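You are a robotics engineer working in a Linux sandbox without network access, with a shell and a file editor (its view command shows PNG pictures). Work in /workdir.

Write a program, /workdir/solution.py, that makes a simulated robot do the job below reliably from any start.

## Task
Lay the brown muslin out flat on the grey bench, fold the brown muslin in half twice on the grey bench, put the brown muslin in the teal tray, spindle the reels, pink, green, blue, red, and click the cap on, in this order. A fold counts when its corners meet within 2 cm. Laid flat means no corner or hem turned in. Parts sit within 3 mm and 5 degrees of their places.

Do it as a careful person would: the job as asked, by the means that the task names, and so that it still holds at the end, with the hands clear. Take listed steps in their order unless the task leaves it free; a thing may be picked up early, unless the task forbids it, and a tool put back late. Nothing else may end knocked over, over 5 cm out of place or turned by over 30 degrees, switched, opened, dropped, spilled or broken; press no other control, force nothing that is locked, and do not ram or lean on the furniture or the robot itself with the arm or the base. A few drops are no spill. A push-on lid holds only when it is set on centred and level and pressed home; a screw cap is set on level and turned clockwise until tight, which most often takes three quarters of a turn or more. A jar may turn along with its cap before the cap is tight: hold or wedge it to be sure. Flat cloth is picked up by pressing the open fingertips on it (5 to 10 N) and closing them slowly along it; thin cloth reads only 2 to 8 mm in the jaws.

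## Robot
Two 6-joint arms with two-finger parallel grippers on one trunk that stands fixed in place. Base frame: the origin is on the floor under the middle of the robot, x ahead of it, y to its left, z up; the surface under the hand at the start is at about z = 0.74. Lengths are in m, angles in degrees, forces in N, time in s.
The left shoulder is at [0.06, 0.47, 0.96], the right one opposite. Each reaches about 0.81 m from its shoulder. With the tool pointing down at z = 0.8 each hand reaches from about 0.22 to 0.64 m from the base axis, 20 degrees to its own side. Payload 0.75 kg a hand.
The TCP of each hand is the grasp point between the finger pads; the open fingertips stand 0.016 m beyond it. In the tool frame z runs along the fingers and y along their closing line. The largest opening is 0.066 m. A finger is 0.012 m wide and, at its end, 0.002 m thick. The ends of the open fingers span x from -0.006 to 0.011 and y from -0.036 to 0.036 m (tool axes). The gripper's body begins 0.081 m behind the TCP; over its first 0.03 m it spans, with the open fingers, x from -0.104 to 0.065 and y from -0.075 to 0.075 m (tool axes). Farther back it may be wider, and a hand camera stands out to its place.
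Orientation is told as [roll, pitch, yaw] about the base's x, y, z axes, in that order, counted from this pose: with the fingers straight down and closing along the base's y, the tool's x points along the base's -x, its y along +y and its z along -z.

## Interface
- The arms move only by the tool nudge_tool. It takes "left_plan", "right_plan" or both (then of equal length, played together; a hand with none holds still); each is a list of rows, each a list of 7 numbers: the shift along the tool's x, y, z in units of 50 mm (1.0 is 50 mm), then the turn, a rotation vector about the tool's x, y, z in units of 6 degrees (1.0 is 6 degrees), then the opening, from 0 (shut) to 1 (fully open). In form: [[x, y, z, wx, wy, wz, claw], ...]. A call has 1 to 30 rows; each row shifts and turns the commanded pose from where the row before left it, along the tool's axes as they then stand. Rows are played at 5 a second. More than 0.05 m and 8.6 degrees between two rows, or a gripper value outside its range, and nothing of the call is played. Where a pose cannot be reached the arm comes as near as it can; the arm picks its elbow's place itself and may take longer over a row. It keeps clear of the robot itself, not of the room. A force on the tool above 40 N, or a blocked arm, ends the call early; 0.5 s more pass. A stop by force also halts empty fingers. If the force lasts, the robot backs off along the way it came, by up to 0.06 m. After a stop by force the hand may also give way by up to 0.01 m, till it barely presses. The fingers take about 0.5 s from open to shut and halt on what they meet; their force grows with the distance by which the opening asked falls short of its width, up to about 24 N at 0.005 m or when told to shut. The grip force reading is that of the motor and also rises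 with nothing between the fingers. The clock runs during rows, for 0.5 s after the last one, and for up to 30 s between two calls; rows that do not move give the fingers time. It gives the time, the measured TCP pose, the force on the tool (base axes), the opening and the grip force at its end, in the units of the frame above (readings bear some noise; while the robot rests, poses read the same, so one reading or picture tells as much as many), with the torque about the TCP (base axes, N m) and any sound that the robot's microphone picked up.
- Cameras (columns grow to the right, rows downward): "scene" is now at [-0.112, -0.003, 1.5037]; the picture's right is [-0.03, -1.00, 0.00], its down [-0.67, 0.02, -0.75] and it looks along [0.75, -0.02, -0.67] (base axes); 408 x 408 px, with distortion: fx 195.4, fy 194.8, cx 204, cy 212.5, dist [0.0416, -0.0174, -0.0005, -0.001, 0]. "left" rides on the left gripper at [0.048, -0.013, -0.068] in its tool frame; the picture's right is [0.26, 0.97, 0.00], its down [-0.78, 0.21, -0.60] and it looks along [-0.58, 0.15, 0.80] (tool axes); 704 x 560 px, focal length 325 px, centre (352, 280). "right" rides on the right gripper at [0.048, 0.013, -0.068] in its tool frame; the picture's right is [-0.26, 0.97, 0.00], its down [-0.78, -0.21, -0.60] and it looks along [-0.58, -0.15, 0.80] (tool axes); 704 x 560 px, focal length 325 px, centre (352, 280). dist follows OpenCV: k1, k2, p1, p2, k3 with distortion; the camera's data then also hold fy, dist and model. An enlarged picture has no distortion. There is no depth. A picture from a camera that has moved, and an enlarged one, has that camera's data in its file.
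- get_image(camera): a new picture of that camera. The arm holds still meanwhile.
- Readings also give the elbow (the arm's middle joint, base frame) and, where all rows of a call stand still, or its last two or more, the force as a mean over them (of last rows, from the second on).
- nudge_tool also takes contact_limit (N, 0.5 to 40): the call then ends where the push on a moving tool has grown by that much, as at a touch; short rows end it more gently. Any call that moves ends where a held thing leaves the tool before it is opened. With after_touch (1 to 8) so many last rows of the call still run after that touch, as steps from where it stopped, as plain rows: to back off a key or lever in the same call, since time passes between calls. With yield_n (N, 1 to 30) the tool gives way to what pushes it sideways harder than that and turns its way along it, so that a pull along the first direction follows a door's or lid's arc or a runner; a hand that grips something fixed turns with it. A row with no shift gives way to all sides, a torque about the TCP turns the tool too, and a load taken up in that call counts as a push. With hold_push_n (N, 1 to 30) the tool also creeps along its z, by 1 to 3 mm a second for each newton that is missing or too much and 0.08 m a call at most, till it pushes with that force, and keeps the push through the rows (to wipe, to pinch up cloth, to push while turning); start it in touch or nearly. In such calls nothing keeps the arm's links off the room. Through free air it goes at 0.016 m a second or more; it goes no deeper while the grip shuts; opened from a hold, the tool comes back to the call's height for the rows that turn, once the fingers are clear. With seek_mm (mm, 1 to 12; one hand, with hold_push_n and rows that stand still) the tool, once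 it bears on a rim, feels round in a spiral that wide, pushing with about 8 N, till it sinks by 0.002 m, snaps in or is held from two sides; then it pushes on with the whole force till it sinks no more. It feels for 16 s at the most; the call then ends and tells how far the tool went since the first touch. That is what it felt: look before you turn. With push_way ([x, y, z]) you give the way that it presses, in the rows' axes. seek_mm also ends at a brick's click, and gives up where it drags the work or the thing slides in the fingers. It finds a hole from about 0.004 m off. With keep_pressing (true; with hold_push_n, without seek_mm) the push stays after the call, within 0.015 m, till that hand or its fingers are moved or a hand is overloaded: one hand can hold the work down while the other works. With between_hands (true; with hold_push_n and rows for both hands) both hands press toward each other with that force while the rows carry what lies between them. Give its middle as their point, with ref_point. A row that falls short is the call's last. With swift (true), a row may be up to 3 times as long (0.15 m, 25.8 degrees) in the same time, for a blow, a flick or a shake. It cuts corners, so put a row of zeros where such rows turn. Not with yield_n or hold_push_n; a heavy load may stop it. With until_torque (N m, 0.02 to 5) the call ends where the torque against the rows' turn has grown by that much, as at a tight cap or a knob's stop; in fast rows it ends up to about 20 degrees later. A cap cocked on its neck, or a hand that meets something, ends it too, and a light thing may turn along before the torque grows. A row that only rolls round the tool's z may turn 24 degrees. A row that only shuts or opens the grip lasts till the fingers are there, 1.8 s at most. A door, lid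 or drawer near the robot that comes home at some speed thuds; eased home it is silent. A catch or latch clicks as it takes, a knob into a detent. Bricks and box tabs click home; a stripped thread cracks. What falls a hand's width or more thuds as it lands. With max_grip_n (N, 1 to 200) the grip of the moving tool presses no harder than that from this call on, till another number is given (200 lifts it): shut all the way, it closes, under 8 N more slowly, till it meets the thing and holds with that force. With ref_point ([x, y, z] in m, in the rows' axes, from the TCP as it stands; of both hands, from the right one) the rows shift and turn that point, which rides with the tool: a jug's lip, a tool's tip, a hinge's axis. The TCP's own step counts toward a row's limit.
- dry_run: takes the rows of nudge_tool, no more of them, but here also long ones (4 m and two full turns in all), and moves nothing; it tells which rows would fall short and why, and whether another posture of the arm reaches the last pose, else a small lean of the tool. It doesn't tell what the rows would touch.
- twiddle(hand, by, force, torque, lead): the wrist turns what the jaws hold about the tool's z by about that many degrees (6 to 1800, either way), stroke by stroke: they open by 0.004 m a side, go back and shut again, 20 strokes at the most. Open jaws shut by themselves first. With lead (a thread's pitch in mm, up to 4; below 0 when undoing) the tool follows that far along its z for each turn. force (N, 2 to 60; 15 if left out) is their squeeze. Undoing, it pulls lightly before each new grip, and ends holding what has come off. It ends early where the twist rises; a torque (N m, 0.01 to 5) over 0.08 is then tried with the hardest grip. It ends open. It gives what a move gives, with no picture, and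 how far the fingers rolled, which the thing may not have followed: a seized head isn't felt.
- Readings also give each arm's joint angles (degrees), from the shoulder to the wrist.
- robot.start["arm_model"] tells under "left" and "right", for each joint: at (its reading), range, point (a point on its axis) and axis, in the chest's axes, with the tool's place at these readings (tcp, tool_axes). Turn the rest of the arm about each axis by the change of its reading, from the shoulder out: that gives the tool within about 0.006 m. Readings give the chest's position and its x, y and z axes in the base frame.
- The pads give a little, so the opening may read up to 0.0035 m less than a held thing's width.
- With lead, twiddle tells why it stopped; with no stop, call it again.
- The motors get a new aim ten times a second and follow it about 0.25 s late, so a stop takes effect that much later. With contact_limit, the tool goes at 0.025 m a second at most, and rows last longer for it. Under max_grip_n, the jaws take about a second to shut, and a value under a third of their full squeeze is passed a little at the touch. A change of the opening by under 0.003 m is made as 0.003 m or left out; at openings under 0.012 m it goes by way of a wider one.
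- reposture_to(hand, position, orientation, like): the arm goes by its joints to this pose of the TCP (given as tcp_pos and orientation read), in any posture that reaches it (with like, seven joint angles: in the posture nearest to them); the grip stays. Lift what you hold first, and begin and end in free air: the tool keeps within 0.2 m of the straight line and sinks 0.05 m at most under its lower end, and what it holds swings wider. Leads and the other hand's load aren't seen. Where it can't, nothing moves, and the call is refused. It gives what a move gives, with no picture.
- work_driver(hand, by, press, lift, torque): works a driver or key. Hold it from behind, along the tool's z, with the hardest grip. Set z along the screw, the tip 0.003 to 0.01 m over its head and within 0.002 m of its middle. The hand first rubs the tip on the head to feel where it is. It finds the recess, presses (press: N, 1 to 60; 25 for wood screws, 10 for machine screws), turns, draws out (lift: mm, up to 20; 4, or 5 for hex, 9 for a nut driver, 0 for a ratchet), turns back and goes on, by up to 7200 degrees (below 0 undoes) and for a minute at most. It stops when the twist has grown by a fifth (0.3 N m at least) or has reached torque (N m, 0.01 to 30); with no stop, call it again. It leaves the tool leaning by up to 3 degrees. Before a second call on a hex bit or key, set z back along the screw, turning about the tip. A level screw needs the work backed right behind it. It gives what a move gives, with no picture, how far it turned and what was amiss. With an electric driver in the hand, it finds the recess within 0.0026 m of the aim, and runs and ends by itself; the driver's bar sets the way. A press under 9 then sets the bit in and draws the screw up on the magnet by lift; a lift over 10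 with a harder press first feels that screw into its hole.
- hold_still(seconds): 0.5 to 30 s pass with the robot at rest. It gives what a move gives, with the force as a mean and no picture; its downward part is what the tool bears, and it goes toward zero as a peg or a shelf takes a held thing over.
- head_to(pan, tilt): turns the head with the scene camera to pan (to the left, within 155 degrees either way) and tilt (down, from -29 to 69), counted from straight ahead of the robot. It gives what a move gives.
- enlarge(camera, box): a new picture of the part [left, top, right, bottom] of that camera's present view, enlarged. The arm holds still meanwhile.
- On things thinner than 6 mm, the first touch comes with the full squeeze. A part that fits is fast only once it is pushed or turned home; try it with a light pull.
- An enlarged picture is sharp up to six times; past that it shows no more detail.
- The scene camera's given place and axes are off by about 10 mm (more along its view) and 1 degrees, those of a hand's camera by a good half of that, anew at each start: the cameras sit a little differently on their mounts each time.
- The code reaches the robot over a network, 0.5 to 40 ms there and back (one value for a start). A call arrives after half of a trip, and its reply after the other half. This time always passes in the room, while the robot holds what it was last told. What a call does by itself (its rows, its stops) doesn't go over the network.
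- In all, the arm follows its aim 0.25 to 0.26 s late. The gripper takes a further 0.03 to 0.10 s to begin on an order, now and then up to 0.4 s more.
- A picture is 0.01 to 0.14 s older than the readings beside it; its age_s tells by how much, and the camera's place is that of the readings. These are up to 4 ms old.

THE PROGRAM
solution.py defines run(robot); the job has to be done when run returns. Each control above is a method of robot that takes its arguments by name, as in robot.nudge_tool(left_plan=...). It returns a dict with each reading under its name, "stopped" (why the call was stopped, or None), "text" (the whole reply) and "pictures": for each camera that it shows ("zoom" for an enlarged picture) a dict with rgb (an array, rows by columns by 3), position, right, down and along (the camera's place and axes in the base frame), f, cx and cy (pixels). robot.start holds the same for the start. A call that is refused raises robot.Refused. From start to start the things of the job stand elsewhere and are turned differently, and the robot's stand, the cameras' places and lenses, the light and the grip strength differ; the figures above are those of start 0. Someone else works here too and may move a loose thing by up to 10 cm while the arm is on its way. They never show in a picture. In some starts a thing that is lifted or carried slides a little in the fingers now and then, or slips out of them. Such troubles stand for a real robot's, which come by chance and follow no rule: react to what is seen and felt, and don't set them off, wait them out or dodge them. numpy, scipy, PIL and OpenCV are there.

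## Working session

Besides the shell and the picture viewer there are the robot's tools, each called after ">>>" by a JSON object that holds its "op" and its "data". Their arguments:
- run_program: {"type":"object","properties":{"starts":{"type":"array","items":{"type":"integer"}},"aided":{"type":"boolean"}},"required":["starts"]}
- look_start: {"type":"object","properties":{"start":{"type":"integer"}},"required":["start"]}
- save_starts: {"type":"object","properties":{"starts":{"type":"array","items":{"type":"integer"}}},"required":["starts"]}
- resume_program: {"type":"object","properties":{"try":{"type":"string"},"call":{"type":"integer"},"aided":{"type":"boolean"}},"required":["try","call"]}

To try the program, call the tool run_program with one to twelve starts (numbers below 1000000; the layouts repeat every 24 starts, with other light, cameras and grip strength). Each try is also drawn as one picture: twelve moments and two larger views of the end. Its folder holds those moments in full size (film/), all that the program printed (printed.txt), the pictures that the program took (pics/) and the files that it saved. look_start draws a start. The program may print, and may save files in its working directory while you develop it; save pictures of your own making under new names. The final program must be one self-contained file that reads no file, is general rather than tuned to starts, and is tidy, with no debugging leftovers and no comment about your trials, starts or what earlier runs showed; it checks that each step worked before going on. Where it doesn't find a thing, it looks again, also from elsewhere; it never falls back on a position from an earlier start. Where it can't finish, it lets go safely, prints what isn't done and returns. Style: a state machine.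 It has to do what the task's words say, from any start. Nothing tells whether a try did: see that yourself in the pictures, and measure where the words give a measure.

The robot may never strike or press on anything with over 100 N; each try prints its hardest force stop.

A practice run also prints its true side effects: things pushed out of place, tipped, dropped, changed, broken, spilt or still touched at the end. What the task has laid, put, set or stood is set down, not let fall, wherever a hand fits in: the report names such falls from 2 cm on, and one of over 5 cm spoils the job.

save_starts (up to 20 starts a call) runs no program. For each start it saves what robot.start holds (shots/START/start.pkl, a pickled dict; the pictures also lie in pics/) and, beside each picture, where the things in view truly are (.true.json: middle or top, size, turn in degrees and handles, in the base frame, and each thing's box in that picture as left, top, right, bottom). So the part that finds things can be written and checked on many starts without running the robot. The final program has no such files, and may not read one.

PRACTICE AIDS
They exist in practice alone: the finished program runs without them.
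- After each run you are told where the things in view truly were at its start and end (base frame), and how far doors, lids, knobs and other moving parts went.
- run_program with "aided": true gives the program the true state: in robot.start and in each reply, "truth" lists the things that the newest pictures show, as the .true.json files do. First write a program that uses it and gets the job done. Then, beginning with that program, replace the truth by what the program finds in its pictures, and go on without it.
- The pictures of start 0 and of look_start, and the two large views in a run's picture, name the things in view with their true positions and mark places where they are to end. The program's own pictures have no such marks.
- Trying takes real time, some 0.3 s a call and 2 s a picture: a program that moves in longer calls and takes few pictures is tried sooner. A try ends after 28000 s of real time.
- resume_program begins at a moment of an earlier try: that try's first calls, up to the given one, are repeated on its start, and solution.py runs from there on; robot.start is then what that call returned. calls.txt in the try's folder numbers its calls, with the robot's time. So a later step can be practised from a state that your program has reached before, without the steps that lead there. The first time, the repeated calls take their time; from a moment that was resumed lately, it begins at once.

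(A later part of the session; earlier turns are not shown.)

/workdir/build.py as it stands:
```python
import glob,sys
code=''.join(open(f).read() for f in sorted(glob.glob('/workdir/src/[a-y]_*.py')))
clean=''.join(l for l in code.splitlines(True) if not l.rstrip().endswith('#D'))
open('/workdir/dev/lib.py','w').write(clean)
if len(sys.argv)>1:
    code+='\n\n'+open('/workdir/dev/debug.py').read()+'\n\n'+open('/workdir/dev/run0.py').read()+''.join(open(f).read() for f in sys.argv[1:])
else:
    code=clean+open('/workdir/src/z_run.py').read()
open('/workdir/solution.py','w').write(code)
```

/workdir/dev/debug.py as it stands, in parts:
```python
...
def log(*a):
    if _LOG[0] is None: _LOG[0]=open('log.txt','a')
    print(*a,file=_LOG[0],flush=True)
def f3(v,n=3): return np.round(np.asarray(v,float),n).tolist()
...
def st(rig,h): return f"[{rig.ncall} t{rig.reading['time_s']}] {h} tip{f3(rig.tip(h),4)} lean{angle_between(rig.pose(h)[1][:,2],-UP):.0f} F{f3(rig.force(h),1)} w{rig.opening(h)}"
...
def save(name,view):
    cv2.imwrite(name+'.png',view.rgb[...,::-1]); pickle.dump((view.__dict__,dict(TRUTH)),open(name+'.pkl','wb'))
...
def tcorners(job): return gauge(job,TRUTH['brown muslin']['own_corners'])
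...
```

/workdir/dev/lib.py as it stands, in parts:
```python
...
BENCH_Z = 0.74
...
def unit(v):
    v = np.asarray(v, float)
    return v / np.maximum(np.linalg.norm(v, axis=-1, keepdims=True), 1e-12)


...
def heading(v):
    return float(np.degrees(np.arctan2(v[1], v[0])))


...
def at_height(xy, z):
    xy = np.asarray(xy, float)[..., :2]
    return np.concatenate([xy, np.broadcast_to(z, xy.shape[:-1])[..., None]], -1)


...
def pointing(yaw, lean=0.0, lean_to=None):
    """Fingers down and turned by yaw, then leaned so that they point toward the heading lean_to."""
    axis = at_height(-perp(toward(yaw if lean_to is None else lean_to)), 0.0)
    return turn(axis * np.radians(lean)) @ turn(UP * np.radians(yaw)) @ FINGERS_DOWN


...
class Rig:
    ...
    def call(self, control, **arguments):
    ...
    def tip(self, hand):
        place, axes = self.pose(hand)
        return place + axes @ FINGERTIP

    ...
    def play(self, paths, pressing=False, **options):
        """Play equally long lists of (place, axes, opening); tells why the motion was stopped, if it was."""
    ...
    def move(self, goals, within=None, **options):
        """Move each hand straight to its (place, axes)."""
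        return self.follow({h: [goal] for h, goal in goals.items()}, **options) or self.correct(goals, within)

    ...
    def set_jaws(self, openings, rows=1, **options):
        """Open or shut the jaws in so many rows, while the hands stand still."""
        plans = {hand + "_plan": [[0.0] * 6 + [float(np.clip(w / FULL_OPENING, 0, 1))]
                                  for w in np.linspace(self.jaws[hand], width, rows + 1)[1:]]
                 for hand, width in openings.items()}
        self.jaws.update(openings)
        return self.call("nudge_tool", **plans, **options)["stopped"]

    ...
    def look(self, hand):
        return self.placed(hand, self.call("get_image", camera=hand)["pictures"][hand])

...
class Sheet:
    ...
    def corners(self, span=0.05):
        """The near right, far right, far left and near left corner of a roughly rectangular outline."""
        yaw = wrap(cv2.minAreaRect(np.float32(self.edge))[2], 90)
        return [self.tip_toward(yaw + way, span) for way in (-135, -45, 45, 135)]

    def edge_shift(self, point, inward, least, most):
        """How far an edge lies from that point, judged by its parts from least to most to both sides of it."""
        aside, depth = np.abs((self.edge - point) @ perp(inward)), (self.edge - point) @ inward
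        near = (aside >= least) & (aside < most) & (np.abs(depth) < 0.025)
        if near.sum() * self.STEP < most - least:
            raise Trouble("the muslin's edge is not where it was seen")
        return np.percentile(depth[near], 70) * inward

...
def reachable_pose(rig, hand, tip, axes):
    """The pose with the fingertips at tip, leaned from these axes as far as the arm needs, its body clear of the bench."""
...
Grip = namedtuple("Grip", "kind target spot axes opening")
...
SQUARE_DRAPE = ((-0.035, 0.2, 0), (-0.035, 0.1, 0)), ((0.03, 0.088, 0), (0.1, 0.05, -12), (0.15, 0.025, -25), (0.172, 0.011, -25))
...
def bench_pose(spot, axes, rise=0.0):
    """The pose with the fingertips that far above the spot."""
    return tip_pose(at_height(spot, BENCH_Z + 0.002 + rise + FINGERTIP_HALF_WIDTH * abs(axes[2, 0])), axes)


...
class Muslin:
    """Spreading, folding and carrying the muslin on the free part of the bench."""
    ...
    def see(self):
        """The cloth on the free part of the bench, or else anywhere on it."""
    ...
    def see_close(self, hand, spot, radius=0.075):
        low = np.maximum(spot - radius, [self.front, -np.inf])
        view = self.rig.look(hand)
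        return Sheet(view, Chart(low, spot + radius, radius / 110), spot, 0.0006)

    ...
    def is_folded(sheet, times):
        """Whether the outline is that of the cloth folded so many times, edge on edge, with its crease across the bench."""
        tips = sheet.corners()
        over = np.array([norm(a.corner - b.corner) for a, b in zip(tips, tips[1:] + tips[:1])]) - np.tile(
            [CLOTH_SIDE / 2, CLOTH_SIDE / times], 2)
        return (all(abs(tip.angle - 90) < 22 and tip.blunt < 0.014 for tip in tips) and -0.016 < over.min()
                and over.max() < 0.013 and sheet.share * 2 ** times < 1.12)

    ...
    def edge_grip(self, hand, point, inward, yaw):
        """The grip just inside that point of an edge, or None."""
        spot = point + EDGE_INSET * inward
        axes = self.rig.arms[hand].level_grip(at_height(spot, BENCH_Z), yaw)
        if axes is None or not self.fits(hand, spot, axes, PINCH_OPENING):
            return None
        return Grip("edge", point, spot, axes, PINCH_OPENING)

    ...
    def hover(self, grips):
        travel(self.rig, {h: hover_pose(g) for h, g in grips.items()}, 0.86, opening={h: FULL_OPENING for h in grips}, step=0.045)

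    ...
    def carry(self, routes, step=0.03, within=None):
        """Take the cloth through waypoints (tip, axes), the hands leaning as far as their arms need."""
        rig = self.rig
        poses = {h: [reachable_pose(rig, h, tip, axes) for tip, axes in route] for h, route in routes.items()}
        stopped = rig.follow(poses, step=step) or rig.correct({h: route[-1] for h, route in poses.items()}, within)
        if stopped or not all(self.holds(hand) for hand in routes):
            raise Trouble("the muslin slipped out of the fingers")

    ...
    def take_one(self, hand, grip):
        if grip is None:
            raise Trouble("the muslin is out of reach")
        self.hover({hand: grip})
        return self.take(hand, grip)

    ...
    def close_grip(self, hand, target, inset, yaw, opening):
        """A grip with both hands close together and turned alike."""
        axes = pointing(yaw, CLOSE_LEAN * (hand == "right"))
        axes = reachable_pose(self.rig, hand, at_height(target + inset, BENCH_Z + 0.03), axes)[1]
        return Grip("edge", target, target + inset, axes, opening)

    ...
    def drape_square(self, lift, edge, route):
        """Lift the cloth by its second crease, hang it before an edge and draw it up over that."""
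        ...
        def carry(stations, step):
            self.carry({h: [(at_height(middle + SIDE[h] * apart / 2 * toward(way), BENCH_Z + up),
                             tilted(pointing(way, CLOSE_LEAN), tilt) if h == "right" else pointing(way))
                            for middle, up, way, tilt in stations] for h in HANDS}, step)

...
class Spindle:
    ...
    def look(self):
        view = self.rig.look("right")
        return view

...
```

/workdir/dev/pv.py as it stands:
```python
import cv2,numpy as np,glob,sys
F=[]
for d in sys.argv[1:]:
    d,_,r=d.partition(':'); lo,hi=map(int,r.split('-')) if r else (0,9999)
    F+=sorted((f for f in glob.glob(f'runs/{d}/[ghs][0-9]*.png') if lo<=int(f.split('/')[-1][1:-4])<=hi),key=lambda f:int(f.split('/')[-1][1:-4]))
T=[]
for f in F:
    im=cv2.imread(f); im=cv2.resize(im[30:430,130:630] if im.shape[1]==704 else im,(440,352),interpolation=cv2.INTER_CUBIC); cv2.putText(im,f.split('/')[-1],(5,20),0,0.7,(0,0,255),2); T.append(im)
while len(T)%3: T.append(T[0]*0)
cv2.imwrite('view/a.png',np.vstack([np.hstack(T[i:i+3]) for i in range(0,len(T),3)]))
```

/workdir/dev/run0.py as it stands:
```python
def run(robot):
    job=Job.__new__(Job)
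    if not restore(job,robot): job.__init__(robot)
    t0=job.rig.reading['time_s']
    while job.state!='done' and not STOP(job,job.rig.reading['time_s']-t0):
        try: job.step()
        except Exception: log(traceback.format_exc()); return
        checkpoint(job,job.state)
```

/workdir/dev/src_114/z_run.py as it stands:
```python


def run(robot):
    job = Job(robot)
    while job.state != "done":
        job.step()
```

```bash
cd /workdir; cat runs/136_start12/log.txt | cut -c1-220; python dev/pv.py 136_start12:325-999
```

```text
restore /workdir/runs/115_start12/ck_0312_fold_twice.pkl 0.0011
s313 share 0.5 (0.237,-0.070 a94 c1.1 b3.1) (0.403,-0.070 a97 c1.4 b3.0) (0.422,0.278 a85 c1.0 b0.0) (0.242,0.281 a96 c0.7 b0.0)
     true [[0.238, -0.07, 0.745], [0.245, -0.07, 0.744], [0.241, 0.28, 0.747], [0.242, 0.282, 0.741]] open 0.49 top 0.755
   folded 1 [-10.0, -3.0, 3.0, -1.0] 1.0
{'pull1': 0.016, 'pull': 0.03, 'up': 0.008, 'bite': 0.016, 'opening': 0.022, 'high': 0.007, 'rise': 0.003, 'lean': 24, 'tilt': 0}
  pressed edge [0.397, 0.104] yaw 0 [321 t513.3] left tip[0.397, 0.103, 0.7446] lean0 F[2.3, -3.4, 10.8] w0.0418
  shut [323 t517.6] left tip[0.3971, 0.103, 0.7647] lean0 F[3.0, -2.4, -2.0] w0.0021
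>> pulled1 [-8.0, -2.0, 3.0] [-1.0, 5.0, -7.0] | [-4.0, -319.0, -1.0] [4.0, -317.0, -4.0] [0.264, -0.057, 0.744] [0.26, 0.26, 0.748] [0.352, -0.422, 1.004]
s327 share 0.47 (0.255,-0.058 a93 c0.7 b2.8) (0.427,-0.059 a96 c1.1 b3.6) (0.439,0.259 a87 c0.7 b0.0) (0.260,0.264 a96 c1.0 b0.0)
     true [[0.256, -0.059, 0.747], [0.264, -0.057, 0.744], [0.26, 0.26, 0.748], [0.259, 0.265, 0.741]] open 0.46 top 0.773
   PLATFORM right -0.007
[0.0, -0.0]
[338 t529.6] right tip[0.2708, 0.1027, 0.7526] lean24 F[0.1, 1.7, -0.3] w0.0224
   REACH right -1.7 [0.298, 0.102, 0.766]
>> pulled [-8.0, -1.0, 2.0] [-1.0, 7.0, -8.0] | [-0.0, -304.0, -3.0] [8.0, -303.0, -5.0] [0.287, -0.051, 0.744] [0.279, 0.252, 0.749] [0.3, 0.102, 0.75]
[342 t532.3] right tip[0.3002, 0.1017, 0.7497] lean24 F[-0.3, -4.0, 0.8] w0.0224 [342 t532.3] left tip[0.4428, 0.1016, 0.748] lean0 F[-4.1, 3.1, 2.4] w0.0021
   REACH right -2.1 [0.298, 0.102, 0.762]
   REACH right -2.1 [0.298, 0.102, 0.762]
[346 t535.1] right tip[0.3011, 0.1037, 0.7474] lean24 F[3.1, 10.0, -0.7] w0.0026
>> ridge [-3.0, -11.0, 3.0] [1.0, 10.0, -8.0] | [-0.0, -301.0, -3.0] [3.0, -290.0, -6.0] [0.282, -0.041, 0.743] [0.279, 0.249, 0.749] [0.301, 0.104, 0.747]
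>> lifted [3.0, -8.0, -17.0] [12.0, -9.0, -16.0] | [11.0, -16.0, -17.0] [8.0, -8.0, 0.0] [0.295, 0.103, 0.79] [0.287, 0.111, 0.79] [0.304, 0.1, 0.94]
  lifted w 0.0021 0.0026 [0.139, 0.001, -0.001]
>> laid [-18.0, 6.0, 0.0] [-16.0, 9.0, -7.0] | [-12.0, 11.0, -7.0] [6.0, 5.0, -7.0] [0.254, -0.051, 0.741] [0.248, -0.056, 0.748] [0.356, -0.42, 1.005]
s358 share 0.27 (0.234,-0.051 a100 c3.9 b5.9) (0.429,-0.049 a90 c0.7 b3.8) (0.419,0.091 a133 c3.6 b0.0) (0.245,0.126 a100 c1.3 b3.8)
     true [[0.236, -0.045, 0.741], [0.254, -0.051, 0.741], [0.248, -0.056, 0.748], [0.232, -0.047, 0.741]] open 0.26 top 0.77
   folded 2 [19.0, -36.0, 2.0, 1.0] 1.07
== checkpoint 358 fetch_tray 555.0
```

View /workdir/view/a.png

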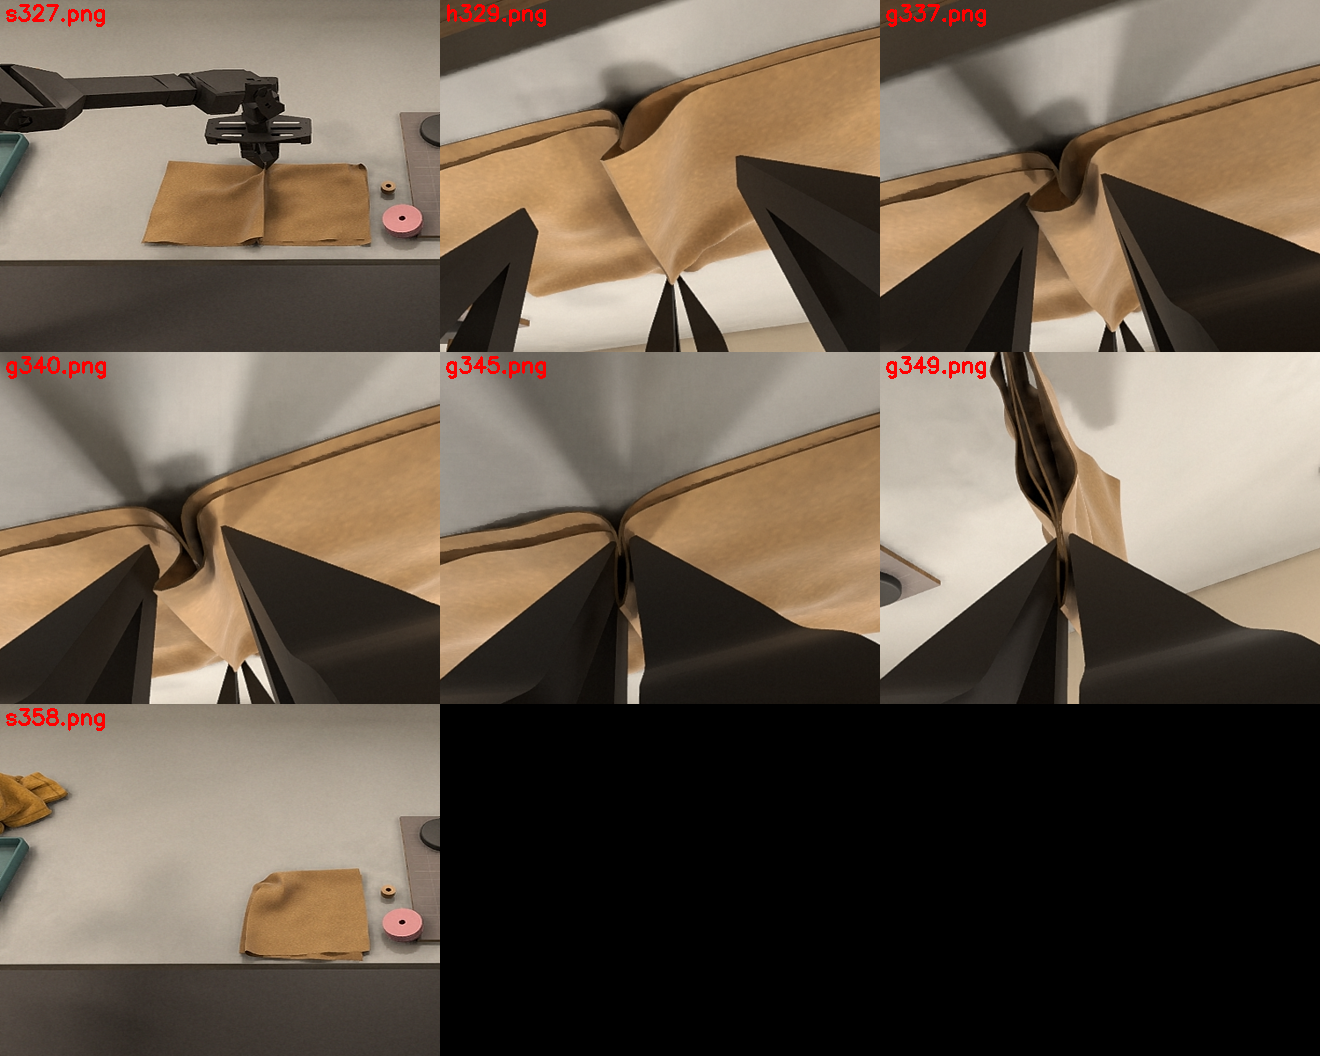

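```bash
cd /workdir; cat > dev/t44.py <<'EOF'
def STOP(job,t): return job.state!='fold_twice'
def _pop():
    L=open('/workdir/dev/queue.txt').read().splitlines(); open('/workdir/dev/queue.txt','w').write('\n'.join(L[1:])); return eval('dict('+L[0]+')')
def pk(rig,tag):
    rig.call('get_image',camera='scene'); c=tcorners(rig); log('>>',tag,f3((c[0]-c[1])*1000,0),f3((c[3]-c[2])*1000,0),'|',f3((c[0]-c[2])*1000,0),f3((c[1]-c[2])*1000,0),f3(c[1]),f3(c[2]),f3(rig.tip('right')))
def fold2(self, sheet):
    V=dict(inset=0.007,pull1=0.018,pull=0.03,up=0.006,bite=0.013,opening=0.024,narrow=0.011,high=0.008,rise=0.004,lean=24); V.update(_pop()); log(V); rig=self.rig
    near_right, far_right, far_left, near_left = (tip.corner for tip in sheet.corners())
    crease, hems = (far_left + far_right) / 2, (near_left + near_right) / 2
    along = unit(crease - hems)
    g=self.edge_grip("left", crease, -along, heading(along))
    left = self.take_one('left',g._replace(spot=g.target-V['inset']*along))
    la=left.axes; p0=rig.tip('left')[:2]; p=p0+V['pull1']*along
    self.carry({"left": [(at_height(q, BENCH_Z + V['up']), la) for q in (p0,p)]}, 0.012); pk(rig,'pulled1')
    sh=self.see(); near_right,_,_,near_left=(tip.corner for tip in sh.corners())
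    hems=(near_left + near_right) / 2; hems=hems+sh.edge_shift(hems,along,0.015,0.04)
    right = Grip('edge',hems,hems+V['bite']*along,pointing(heading(along),V['lean']),V['opening'])
    self.hover({'right':right})
    shift=self.see_close("right", right.spot).edge_shift(hems, along, 0.015, 0.04); log(f3(shift)); spot=right.spot+shift
    rig.move({'right': bench_pose(spot, right.axes, 0.03)}, within=0.002, opening={'right': right.opening})
    rig.move({'right': bench_pose(spot, right.axes, V['high'])}, within=0.0015, step=0.008); save(f'g{rig.ncall:03d}', rig.look('right')); log(st(rig,'right'))
    d=V['pull']*along
    rig.move({'right': bench_pose(spot+d, right.axes, V['high']),'left':reachable_pose(rig,'left',at_height(p+d, BENCH_Z + V['up']), la)}, within=0.002, step=0.008); save(f'g{rig.ncall:03d}', rig.look('right')); pk(rig,'pulled'); log(st(rig,'right'),st(rig,'left'))
    rig.set_jaws({'right':V['narrow']},rows=3); save(f'g{rig.ncall:03d}', rig.look('right')); pk(rig,'narrow')
    rig.move({'right': bench_pose(spot+d, right.axes, V['rise'])}, within=0.0015, step=0.008)
    rig.set_jaws({'right':0.0}); save(f'g{rig.ncall:03d}', rig.look('right')); log(st(rig,'right'))
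    pk(rig,'ridge')
    self.drape_square(((0.0, 0.11), (0.0, 0.2)), np.array([self.front, 0.03]), SQUARE_DRAPE)
    self.is_folded(self.see(),2)
Muslin.fold_twice=fold2
_peek=peek
def peek(rig,tag,*a):
    pk(rig,tag); 
EOF
printf 'inset=0.007\n' > dev/queue.txt; python build.py dev/t44.py
```

```text
(no output)
```

>>> {"op": "resume_program", "data": {"try": "115_start12", "call": 312, "aided": true}}

```text
start 12: the program ran to its end; ended at 571 s after 56 calls; force stops 0; side effects: ck tray was pushed out of place; picture: runs/137_start12/film.png
truly, at the start (base frame, m): brown muslin middle [0.494, 0.033, 0.765], its own corners [[0.455, 0.028, 0.743], [0.511, -0.055, 0.751], [0.499, 0.109, 0.772], [0.479, 0.162, 0.741]], 17% lying open; grey bench top [0.63, 0.085, 0.74], turned -90.0 degrees; tray top [0.469, 0.299, 0.745], turned -88.0 degrees; pink lace reel middle [0.295, -0.105, 0.756], turned 167.0 degrees; green lace reel middle [0.37, -0.334, 0.756], turned 179.0 degrees; blue lace reel middle [0.344, -0.193, 0.76], turned -66.0 degrees; red lace reel middle [0.32, -0.268, 0.76], turned -90.0 degrees; wooden end cap middle [0.37, -0.09, 0.749], turned -159.0 degrees; small project board middle [0.42, -0.22, 0.744], turned -90.0 degrees; reel spindle middle [0.51, -0.195, 0.805], turned -90.0 degrees; teal tray middle [0.469, 0.299, 0.755], turned -88.0 degrees
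truly, at the end (base frame, m): brown muslin middle [0.324, 0.034, 0.743], its own corners [[0.235, -0.046, 0.741], [0.255, -0.052, 0.742], [0.253, -0.058, 0.749], [0.235, -0.05, 0.741]], 26% lying open; grey bench top [0.63, 0.085, 0.74], turned -90.0 degrees; tray top [0.367, 0.623, 0.745], turned -90.0 degrees; pink lace reel middle [0.295, -0.105, 0.756], turned 167.0 degrees; green lace reel middle [0.37, -0.334, 0.756], turned 179.0 degrees; blue lace reel middle [0.344, -0.193, 0.76], turned -66.0 degrees; red lace reel middle [0.32, -0.268, 0.76], turned -90.0 degrees; wooden end cap middle [0.37, -0.09, 0.749], turned -159.0 degrees; teal tray middle [0.367, 0.623, 0.755], turned -90.0 degrees; small project board middle [0.42, -0.22, 0.744], turned -90.0 degrees; reel spindle middle [0.51, -0.195, 0.805], turned -90.0 degrees; yellow t-shirt middle [0.593, 0.6, 0.772], its own corners (two of the hem, then the upper outer ends) [[0.514, 0.595, 0.741], [0.586, 0.603, 0.741], [0.642, 0.501, 0.741], [0.538, 0.676, 0.741]], the middle of its top edge [0.677, 0.577, 0.745], 20% lying open
```

```bash
cd /workdir; cat runs/137_start12/log.txt | cut -c1-220; python dev/pv.py 137_start12:320-999
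```

```text
restore /workdir/runs/115_start12/ck_0312_fold_twice.pkl 0.0011
s313 share 0.5 (0.237,-0.070 a94 c1.1 b3.1) (0.403,-0.070 a97 c1.4 b3.0) (0.422,0.278 a85 c1.0 b0.0) (0.242,0.281 a96 c0.7 b0.0)
     true [[0.238, -0.07, 0.745], [0.245, -0.07, 0.744], [0.241, 0.28, 0.747], [0.242, 0.282, 0.741]] open 0.49 top 0.755
   folded 1 [-10.0, -3.0, 3.0, -1.0] 1.0
{'inset': 0.007, 'pull1': 0.018, 'pull': 0.03, 'up': 0.006, 'bite': 0.013, 'opening': 0.024, 'narrow': 0.011, 'high': 0.008, 'rise': 0.004, 'lean': 24}
  pressed edge [0.402, 0.104] yaw 0 [322 t514.2] left tip[0.4009, 0.1039, 0.7443] lean0 F[2.4, -2.3, 10.2] w0.0419
  shut [324 t518.0] left tip[0.4011, 0.1032, 0.7633] lean0 F[0.5, -1.2, -2.9] w0.0018
>> pulled1 [-7.0, -2.0, 2.0] [-2.0, 6.0, -7.0] | [-3.0, -321.0, -2.0] [4.0, -319.0, -4.0] [0.265, -0.057, 0.744] [0.261, 0.262, 0.748] [0.352, -0.422, 1.004]
s328 share 0.47 (0.256,-0.058 a93 c0.7 b3.0) (0.427,-0.060 a98 c1.5 b3.2) (0.439,0.262 a86 c0.7 b0.0) (0.262,0.267 a98 c1.0 b0.0)
     true [[0.258, -0.059, 0.746], [0.265, -0.057, 0.744], [0.261, 0.262, 0.748], [0.259, 0.268, 0.741]] open 0.46 top 0.765
   PLATFORM right -0.01
[0.0, -0.0]
[339 t529.8] right tip[0.2662, 0.1048, 0.7703] lean24 F[0.1, -4.7, 5.4] w0.0243
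   REACH right -1.8 [0.295, 0.104, 0.767]
   REACH right -1.8 [0.295, 0.104, 0.767]
   REACH right -1.8 [0.295, 0.104, 0.767]
   REACH right -1.8 [0.295, 0.104, 0.767]
>> pulled [-8.0, -2.0, 2.0] [-2.0, 7.0, -7.0] | [-1.0, -311.0, -2.0] [7.0, -309.0, -4.0] [0.296, -0.053, 0.744] [0.289, 0.256, 0.748] [0.297, 0.103, 0.753]
[346 t534.8] right tip[0.297, 0.1029, 0.7531] lean24 F[2.9, 9.1, -1.9] w0.0243 [346 t534.8] left tip[0.4513, 0.1042, 0.7474] lean0 F[-0.2, -2.3, 10.2] w0.0018
>> narrow [-4.0, -8.0, 2.0] [2.0, 13.0, -8.0] | [3.0, -305.0, -4.0] [7.0, -297.0, -6.0] [0.292, -0.047, 0.743] [0.285, 0.25, 0.749] [0.298, 0.101, 0.753]
   REACH right -2.2 [0.295, 0.104, 0.763]
   REACH right -2.2 [0.295, 0.104, 0.763]
   REACH right -2.2 [0.295, 0.104, 0.763]
   REACH right -2.2 [0.295, 0.104, 0.763]
   REACH right -2.2 [0.295, 0.104, 0.763]
[356 t545.9] right tip[0.2983, 0.1036, 0.7478] lean24 F[-2.4, -5.4, 0.6] w0.0034
>> ridge [-2.0, -12.0, 3.0] [3.0, 13.0, -8.0] | [4.0, -304.0, -3.0] [6.0, -292.0, -6.0] [0.29, -0.043, 0.743] [0.284, 0.249, 0.749] [0.298, 0.104, 0.748]
>> lifted [1.0, -9.0, -18.0] [6.0, -5.0, -19.0] | [10.0, -14.0, -20.0] [9.0, -5.0, -2.0] [0.288, 0.105, 0.793] [0.279, 0.11, 0.795] [0.302, 0.101, 0.941]
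  lifted w 0.0018 0.0032 [0.15, 0.009, -0.01]
>> laid [-20.0, 6.0, -1.0] [-18.0, 8.0, -8.0] | [-18.0, 12.0, -8.0] [2.0, 6.0, -7.0] [0.253, -0.053, 0.742] [0.251, -0.059, 0.749] [0.355, -0.421, 1.007]
s368 share 0.27 (0.233,-0.053 a102 c3.5 b3.8) (0.429,-0.041 a98 c4.1 b8.5) (0.410,0.114 a113 c3.1 b8.3) (0.238,0.125 a97 c2.0 b4.2)
     true [[0.233, -0.047, 0.741], [0.253, -0.053, 0.742], [0.251, -0.059, 0.749], [0.233, -0.051, 0.741]] open 0.26 top 0.763
   folded 2 [20.0, -20.0, -4.0, 1.0] 1.08
== checkpoint 368 fetch_tray 570.6
```

View /workdir/view/a.png

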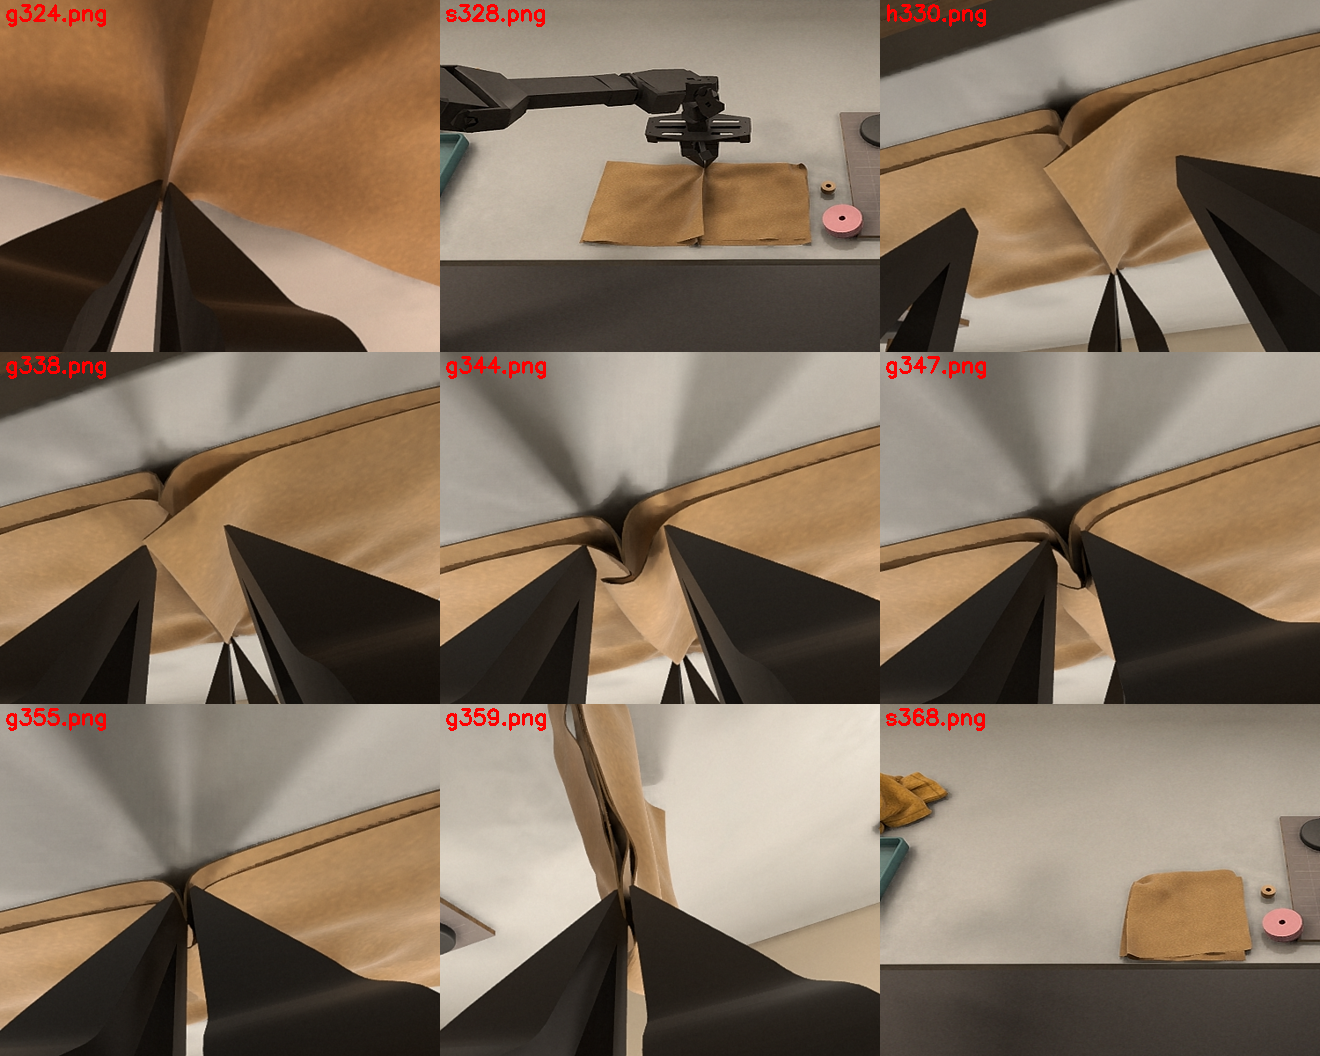

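```bash
cd /workdir; grep -H -E "^   (laid|lifted \[[^]]*\] \[[^]]*\] \[)|^  ridge|lifted w" runs/{09,10,11}*/log.txt | cut -c6-190 | tail -70
```

```text
091_start14/log.txt:   lifted [-8.0, -0.0, 19.0] [1.0, -1.0, 0.0] [-2.0, 4.0, 3.0] low [0.329, 0.098] [0.329, 0.098] [0.329, 0.098] top 0.964
092_start14/log.txt:   lifted [-8.0, -0.0, 19.0] [1.0, -1.0, 0.0] [-2.0, 4.0, 3.0] low [0.329, 0.098] [0.329, 0.098] [0.329, 0.098] top 0.964
094_start14/log.txt:   lifted [-15.0, -14.0, 16.0] [-5.0, -15.0, -1.0] [10.0, 10.0, 4.0] low [0.371, 0.097] [0.371, 0.097] [0.371, 0.097] top 0.983
095_start14/log.txt:   lifted [2.0, 5.0, -2.0] [1.0, 2.0, -6.0] [-50.0, -4.0, -297.0] low [0.398, 0.048] [0.398, 0.048] [0.398, 0.048] top 1.061
096_start14/log.txt:   lifted [-16.0, 1.0, 31.0] [1.0, -13.0, 4.0] [-11.0, 34.0, -3.0] low [0.396, 0.047] [0.396, 0.047] [0.396, 0.047] top 1.053
097_start14/log.txt:   lifted [-18.0, -19.0, 27.0] [2.0, -1.0, 0.0] [-3.0, 27.0, 11.0] low [0.323, 0.097] [0.323, 0.097] [0.323, 0.097] top 0.955
098_start14/log.txt:   lifted [-63.0, 6.0, 39.0] [15.0, -33.0, 0.0] [-70.0, 16.0, 40.0] low [0.403, 0.085] [0.403, 0.085] [0.403, 0.085] top 0.961
099_start14/log.txt:   lifted [-13.0, 2.0, 23.0] [2.0, -2.0, 0.0] [-3.0, 5.0, 4.0] low [0.332, 0.097] [0.332, 0.097] [0.332, 0.097] top 0.962
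100_start14/log.txt:   lifted [2.0, -5.0, 16.0] [2.0, -1.0, 0.0] [-1.0, 11.0, 9.0] low [0.335, 0.1] [0.335, 0.1] [0.335, 0.1] top 0.963
101_start14/log.txt:   lifted [4.0, -5.0, 1.0] [-1.0, -2.0, 3.0] [-9.0, 12.0, 8.0] low [0.325, 0.092] [0.325, 0.092] [0.325, 0.092] top 0.969
104_start14/log.txt:  ridge [0.309, 0.062] [0.321, 0.062] [189 t298.1] right tip[0.3213, 0.0645, 0.7535] lean24 F[1.2, 5.6, -1.2] w0.042
104_start14/log.txt:   lifted [1.0, -13.0, 2.0] [5.0, -9.0, -1.0] [-2.0, 14.0, 7.0] low [0.297, 0.074] [0.297, 0.074] [0.297, 0.074] top 0.966
105_start14/log.txt:   laid [11.0, 3.0, 0.0] [9.0, 2.0, 0.0] [-37.0, 30.0, 0.0] low [0.472, -0.125] [0.472, -0.125] [0.472, -0.125] top 0.76
105_start14/log.txt:   lifted [8.0, -3.0, 7.0] [3.0, 2.0, 1.0] [-10.0, 25.0, 26.0] low [0.397, -0.109] [0.397, -0.109] [0.397, -0.109] top 0.978
105_start14/log.txt:   laid [-8.0, -15.0, 0.0] [0.0, -7.0, 0.0] [-32.0, 30.0, 0.0] low [0.506, 0.106] [0.506, 0.106] [0.506, 0.106] top 0.765
106_start14/log.txt:   lifted [3.0, -15.0, 2.0] [4.0, -13.0, -1.0] [-1.0, 10.0, 7.0] low [0.295, 0.079] [0.295, 0.079] [0.295, 0.079] top 0.967
107_start14/log.txt:   lifted [0.0, -15.0, 2.0] [4.0, -10.0, -1.0] [-3.0, 8.0, 6.0] low [0.295, 0.076] [0.295, 0.076] [0.295, 0.076] top 0.964
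108_start14/log.txt:   lifted [6.0, 4.0, 4.0] [2.0, 5.0, -1.0] [-13.0, -11.0, 22.0] low [0.368, -0.105] [0.368, -0.105] [0.368, -0.105] top 0.985
109_start14/log.txt:   lifted [5.0, 4.0, 1.0] [-0.0, 3.0, -2.0] [-6.0, -2.0, 3.0] low [0.386, -0.097] [0.386, -0.097] [0.386, -0.097] top 0.986
115_start12/log.txt:  ridge [0.256, 0.105] [0.018, -0.0] [336 t528.3] right tip[0.2687, 0.1074, 0.7499] lean24 F[1.2, 6.7, -0.3] w0.0419
115_start12/log.txt:   lifted [14.0, -13.0, -21.0] [16.0, -6.0, -4.0] [10.0, -5.0, -17.0] low [0.243, 0.124] [0.243, 0.124] [0.243, 0.124] top 0.963
115_start12/log.txt:   laid [-20.0, 16.0, -7.0] [1.0, 11.0, -6.0] [-17.0, 11.0, -7.0] low [0.269, -0.074] [0.269, -0.074] [0.269, -0.074] top 0.762
116_start12/log.txt:  ridge [0.256, 0.105] [0.013, -0.0] [348 t536.3] right tip[0.2695, 0.105, 0.7563] lean24 F[-2.4, -5.6, 2.1] w0.0419
116_start12/log.txt:   lifted [-7.0, -22.0, -11.0] [-16.0, -11.0, 4.0] [-1.0, -11.0, -12.0] low [0.265, 0.115] [0.265, 0.115] [0.265, 0.115] top 0.959
116_start12/log.txt:   laid [-15.0, 9.0, -8.0] [6.0, -2.0, -5.0] [-13.0, 10.0, -7.0] low [0.246, -0.051] [0.246, -0.051] [0.246, -0.051] top 0.767
117_start12/log.txt:  ridge [0.255, 0.105] [0.012, -0.0] [340 t527.2] right tip[0.267, 0.1037, 0.7547] lean24 F[-1.2, -3.3, -1.3] w0.0419
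117_start12/log.txt:  ridge [0.255, 0.105] [0.012, -0.0] [351 t535.6] right tip[0.2688, 0.1059, 0.7469] lean24 F[1.7, 7.6, 2.4] w0.0424
117_start12/log.txt:  ridge [0.255, 0.105] [0.012, -0.0] [364 t546.0] right tip[0.2685, 0.1066, 0.7465] lean24 F[-1.7, -4.4, 9.5] w0.0419
118_start12/log.txt:  ridge [0.255, 0.105] [0.058, -0.0] [350 t538.6] right tip[0.3124, 0.1025, 0.7479] lean24 F[2.7, 7.3, -0.5] w0.0419
118_start12/log.txt:   lifted [-24.0, -37.0, 4.0] [-11.0, -17.0, 20.0] [6.0, -1.0, -15.0] low [0.291, 0.093] [0.291, 0.093] [0.291, 0.093] top 0.974
118_start12/log.txt:  lifted w 0.0018 0.0034 [0.136, -0.002, -0.011]
118_start12/log.txt:   laid [3.0, -21.0, -7.0] [20.0, -0.0, -7.0] [-17.0, 8.0, -5.0] low [0.312, -0.066] [0.312, -0.066] [0.312, -0.066] top 0.779
```

```bash
cd /workdir; cat > dev/t44.py <<'EOF'
def STOP(job,t): return job.state!='fold_twice'
def _pop():
    L=open('/workdir/dev/queue.txt').read().splitlines(); open('/workdir/dev/queue.txt','w').write('\n'.join(L[1:])); return eval('dict('+L[0]+')')
def pk(rig,tag):
    rig.call('get_image',camera='scene'); c=tcorners(rig); log('>>',tag,f3((c[0]-c[1])*1000,0),f3((c[3]-c[2])*1000,0),'|',f3((c[0]-c[2])*1000,0),f3((c[1]-c[2])*1000,0),f3(c[1]),f3(c[2]),f3(rig.tip('right')))
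def fold2(self, sheet):
    V=dict(inset=0.009,pull=0.05,up=0.008,bite=0.015,funnel=((0.05,0.024),(0.034,0.021),(0.022,0.017),(0.015,0.013),(0.015,0.008),(0.015,0.003))); V.update(_pop()); log(V); rig=self.rig
    near_right, far_right, far_left, near_left = (tip.corner for tip in sheet.corners())
    crease, hems = (far_left + far_right) / 2, (near_left + near_right) / 2
    along = unit(crease - hems)
    g=self.edge_grip("left", crease, -along, heading(along))
    left = self.take_one('left',g._replace(spot=g.target-V['inset']*along)); pk(rig,'pinched')
    p0=rig.tip('left')[:2]
    self.carry({"left": [(at_height(p0+q*along, BENCH_Z + V['up']), left.axes) for q in (0.0,V['pull'])]}, 0.02); pk(rig,'pulled')
    sh=self.see(); near_right,_,_,near_left=(tip.corner for tip in sh.corners())
    hems=(near_left + near_right) / 2
    right = self.close_grip("right", hems, V['bite'] * along, heading(along), 0.05)
    self.hover({'right':right})
    spot=right.spot+self.see_close("right", right.spot).edge_shift(hems, along, 0.03, 0.06)
    rig.move({'right': bench_pose(spot, right.axes, V['funnel'][0][1])}, within=0.0015, opening={'right': V['funnel'][0][0]}, step=0.015)
    F=V['funnel'][1:]
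    rig.play({'right':[(*bench_pose(spot,right.axes,u),w) for w,u in F[:3] for _ in range(2)]}); save(f'g{rig.ncall:03d}', rig.look('right')); log(st(rig,'right')); pk(rig,'narrow')
    rig.move({'right': bench_pose(spot, right.axes, F[-1][1])}, within=0.0015, step=0.005); save(f'g{rig.ncall:03d}', rig.look('right'))
    rig.set_jaws({'right':0.0}); save(f'g{rig.ncall:03d}', rig.look('right')); log(st(rig,'right'))
    pk(rig,'ridge')
    self.drape_square(((0.0, 0.11), (0.0, 0.2)), np.array([self.front, 0.03]), SQUARE_DRAPE)
    self.is_folded(self.see(),2)
Muslin.fold_twice=fold2
_peek=peek
def peek(rig,tag,*a):
    pk(rig,tag); 
EOF
printf 'inset=0.009\n' > dev/queue.txt; python build.py dev/t44.py
```

```text
(no output)
```

>>> {"op": "resume_program", "data": {"try": "115_start12", "call": 312, "aided": true}}

```text
start 12: the program ran to its end; ended at 558 s after 44 calls; force stops 0; side effects: ck tray was pushed out of place; picture: runs/138_start12/film.png
truly, at the start (base frame, m): brown muslin middle [0.494, 0.033, 0.765], its own corners [[0.455, 0.028, 0.743], [0.511, -0.055, 0.751], [0.499, 0.109, 0.772], [0.479, 0.162, 0.741]], 17% lying open; grey bench top [0.63, 0.085, 0.74], turned -90.0 degrees; tray top [0.469, 0.299, 0.745], turned -88.0 degrees; pink lace reel middle [0.295, -0.105, 0.756], turned 167.0 degrees; green lace reel middle [0.37, -0.334, 0.756], turned 179.0 degrees; blue lace reel middle [0.344, -0.193, 0.76], turned -66.0 degrees; red lace reel middle [0.32, -0.268, 0.76], turned -90.0 degrees; wooden end cap middle [0.37, -0.09, 0.749], turned -159.0 degrees; small project board middle [0.42, -0.22, 0.744], turned -90.0 degrees; reel spindle middle [0.51, -0.195, 0.805], turned -90.0 degrees; teal tray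 middle [0.469, 0.299, 0.755], turned -88.0 degrees
truly, at the end (base frame, m): brown muslin middle [0.333, 0.027, 0.743], its own corners [[0.255, -0.062, 0.741], [0.259, -0.059, 0.741], [0.258, -0.064, 0.748], [0.254, -0.061, 0.743]], 25% lying open; grey bench top [0.63, 0.085, 0.74], turned -90.0 degrees; tray top [0.367, 0.623, 0.745], turned -90.0 degrees; pink lace reel middle [0.295, -0.105, 0.756], turned 167.0 degrees; green lace reel middle [0.37, -0.334, 0.756], turned 179.0 degrees; blue lace reel middle [0.344, -0.193, 0.76], turned -66.0 degrees; red lace reel middle [0.32, -0.268, 0.76], turned -90.0 degrees; wooden end cap middle [0.37, -0.09, 0.749], turned -159.0 degrees; teal tray middle [0.367, 0.623, 0.755], turned -90.0 degrees; small project board middle [0.42, -0.22, 0.744], turned -90.0 degrees; reel spindle middle [0.51, -0.195, 0.805], turned -90.0 degrees; yellow t-shirt middle [0.593, 0.6, 0.772], its own corners (two of the hem, then the upper outer ends) [[0.514, 0.595, 0.741], [0.586, 0.603, 0.741], [0.642, 0.501, 0.741], [0.538, 0.676, 0.741]], the middle of its top edge [0.677, 0.577, 0.745], 20% lying open
```

```bash
cd /workdir; cat runs/138_start12/log.txt | cut -c1-220; python dev/pv.py 138_start12:320-999
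```

```text
restore /workdir/runs/115_start12/ck_0312_fold_twice.pkl 0.0011
s313 share 0.5 (0.237,-0.070 a94 c1.1 b3.1) (0.403,-0.070 a97 c1.4 b3.0) (0.421,0.278 a85 c1.0 b0.0) (0.242,0.281 a96 c0.7 b0.0)
     true [[0.238, -0.07, 0.745], [0.245, -0.07, 0.744], [0.241, 0.28, 0.747], [0.242, 0.282, 0.741]] open 0.49 top 0.755
   folded 1 [-10.0, -3.0, 3.0, -1.0] 1.0
{'inset': 0.009, 'pull': 0.05, 'up': 0.008, 'bite': 0.015, 'funnel': ((0.05, 0.024), (0.034, 0.021), (0.022, 0.017), (0.015, 0.013), (0.015, 0.008), (0.015, 0.003))}
  pressed edge [0.4, 0.104] yaw 0 [321 t513.3] left tip[0.4, 0.1038, 0.7445] lean0 F[-0.1, -0.9, 11.6] w0.0418
  shut [323 t522.1] left tip[0.398, 0.1036, 0.7618] lean0 F[0.1, 0.8, -2.7] w0.0018
>> pinched [-8.0, -2.0, 2.0] [-1.0, 3.0, -6.0] | [-5.0, -341.0, -1.0] [3.0, -339.0, -3.0] [0.26, -0.065, 0.744] [0.257, 0.274, 0.747] [0.352, -0.422, 1.005]
>> pulled [-8.0, -1.0, 2.0] [-2.0, 3.0, -6.0] | [3.0, -288.0, -1.0] [11.0, -287.0, -3.0] [0.283, -0.045, 0.744] [0.272, 0.242, 0.747] [0.352, -0.422, 1.005]
s328 share 0.45 (0.273,-0.045 a91 c0.6 b4.2) (0.446,-0.061 a96 c1.6 b4.2) (0.450,0.265 a87 c0.6 b0.0) (0.273,0.244 a97 c1.0 b0.0)
     true [[0.275, -0.046, 0.746], [0.283, -0.045, 0.744], [0.272, 0.242, 0.747], [0.27, 0.245, 0.741]] open 0.44 top 0.773
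[337 t533.4] right tip[0.2967, 0.0965, 0.7526] lean24 F[-2.1, -4.7, 1.8] w0.015
>> narrow [-8.0, -1.0, 2.0] [-1.0, 3.0, -6.0] | [2.0, -286.0, -1.0] [10.0, -285.0, -3.0] [0.283, -0.044, 0.744] [0.273, 0.241, 0.747] [0.297, 0.097, 0.753]
[344 t537.3] right tip[0.2964, 0.0995, 0.7474] lean24 F[1.6, 1.4, 1.0] w0.0029
>> ridge [-8.0, -1.0, 2.0] [-2.0, 3.0, -6.0] | [1.0, -285.0, -1.0] [9.0, -284.0, -3.0] [0.283, -0.044, 0.744] [0.274, 0.24, 0.747] [0.296, 0.099, 0.747]
>> lifted [-9.0, -4.0, -2.0] [5.0, -14.0, 0.0] | [-0.0, -21.0, -1.0] [9.0, -17.0, 1.0] [0.297, 0.092, 0.787] [0.288, 0.109, 0.786] [0.299, 0.098, 0.937]
  lifted w 0.0018 0.0029 [0.148, 0.002, 0.004]
>> laid [-4.0, -3.0, 0.0] [-4.0, 3.0, -5.0] | [-3.0, 2.0, -7.0] [1.0, 5.0, -7.0] [0.257, -0.06, 0.741] [0.256, -0.065, 0.748] [0.357, -0.421, 1.004]
s356 share 0.26 (0.254,-0.067 a91 c1.3 b4.8) (0.432,-0.048 a96 c0.7 b2.4) (0.415,0.118 a99 c1.5 b0.0) (0.239,0.113 a89 c1.0 b7.0)
     true [[0.253, -0.063, 0.741], [0.257, -0.06, 0.741], [0.256, -0.065, 0.748], [0.252, -0.062, 0.743]] open 0.25 top 0.759
   folded 2 [4.0, -9.0, 0.0, 5.0] 1.04
== checkpoint 356 fetch_tray 557.7
```

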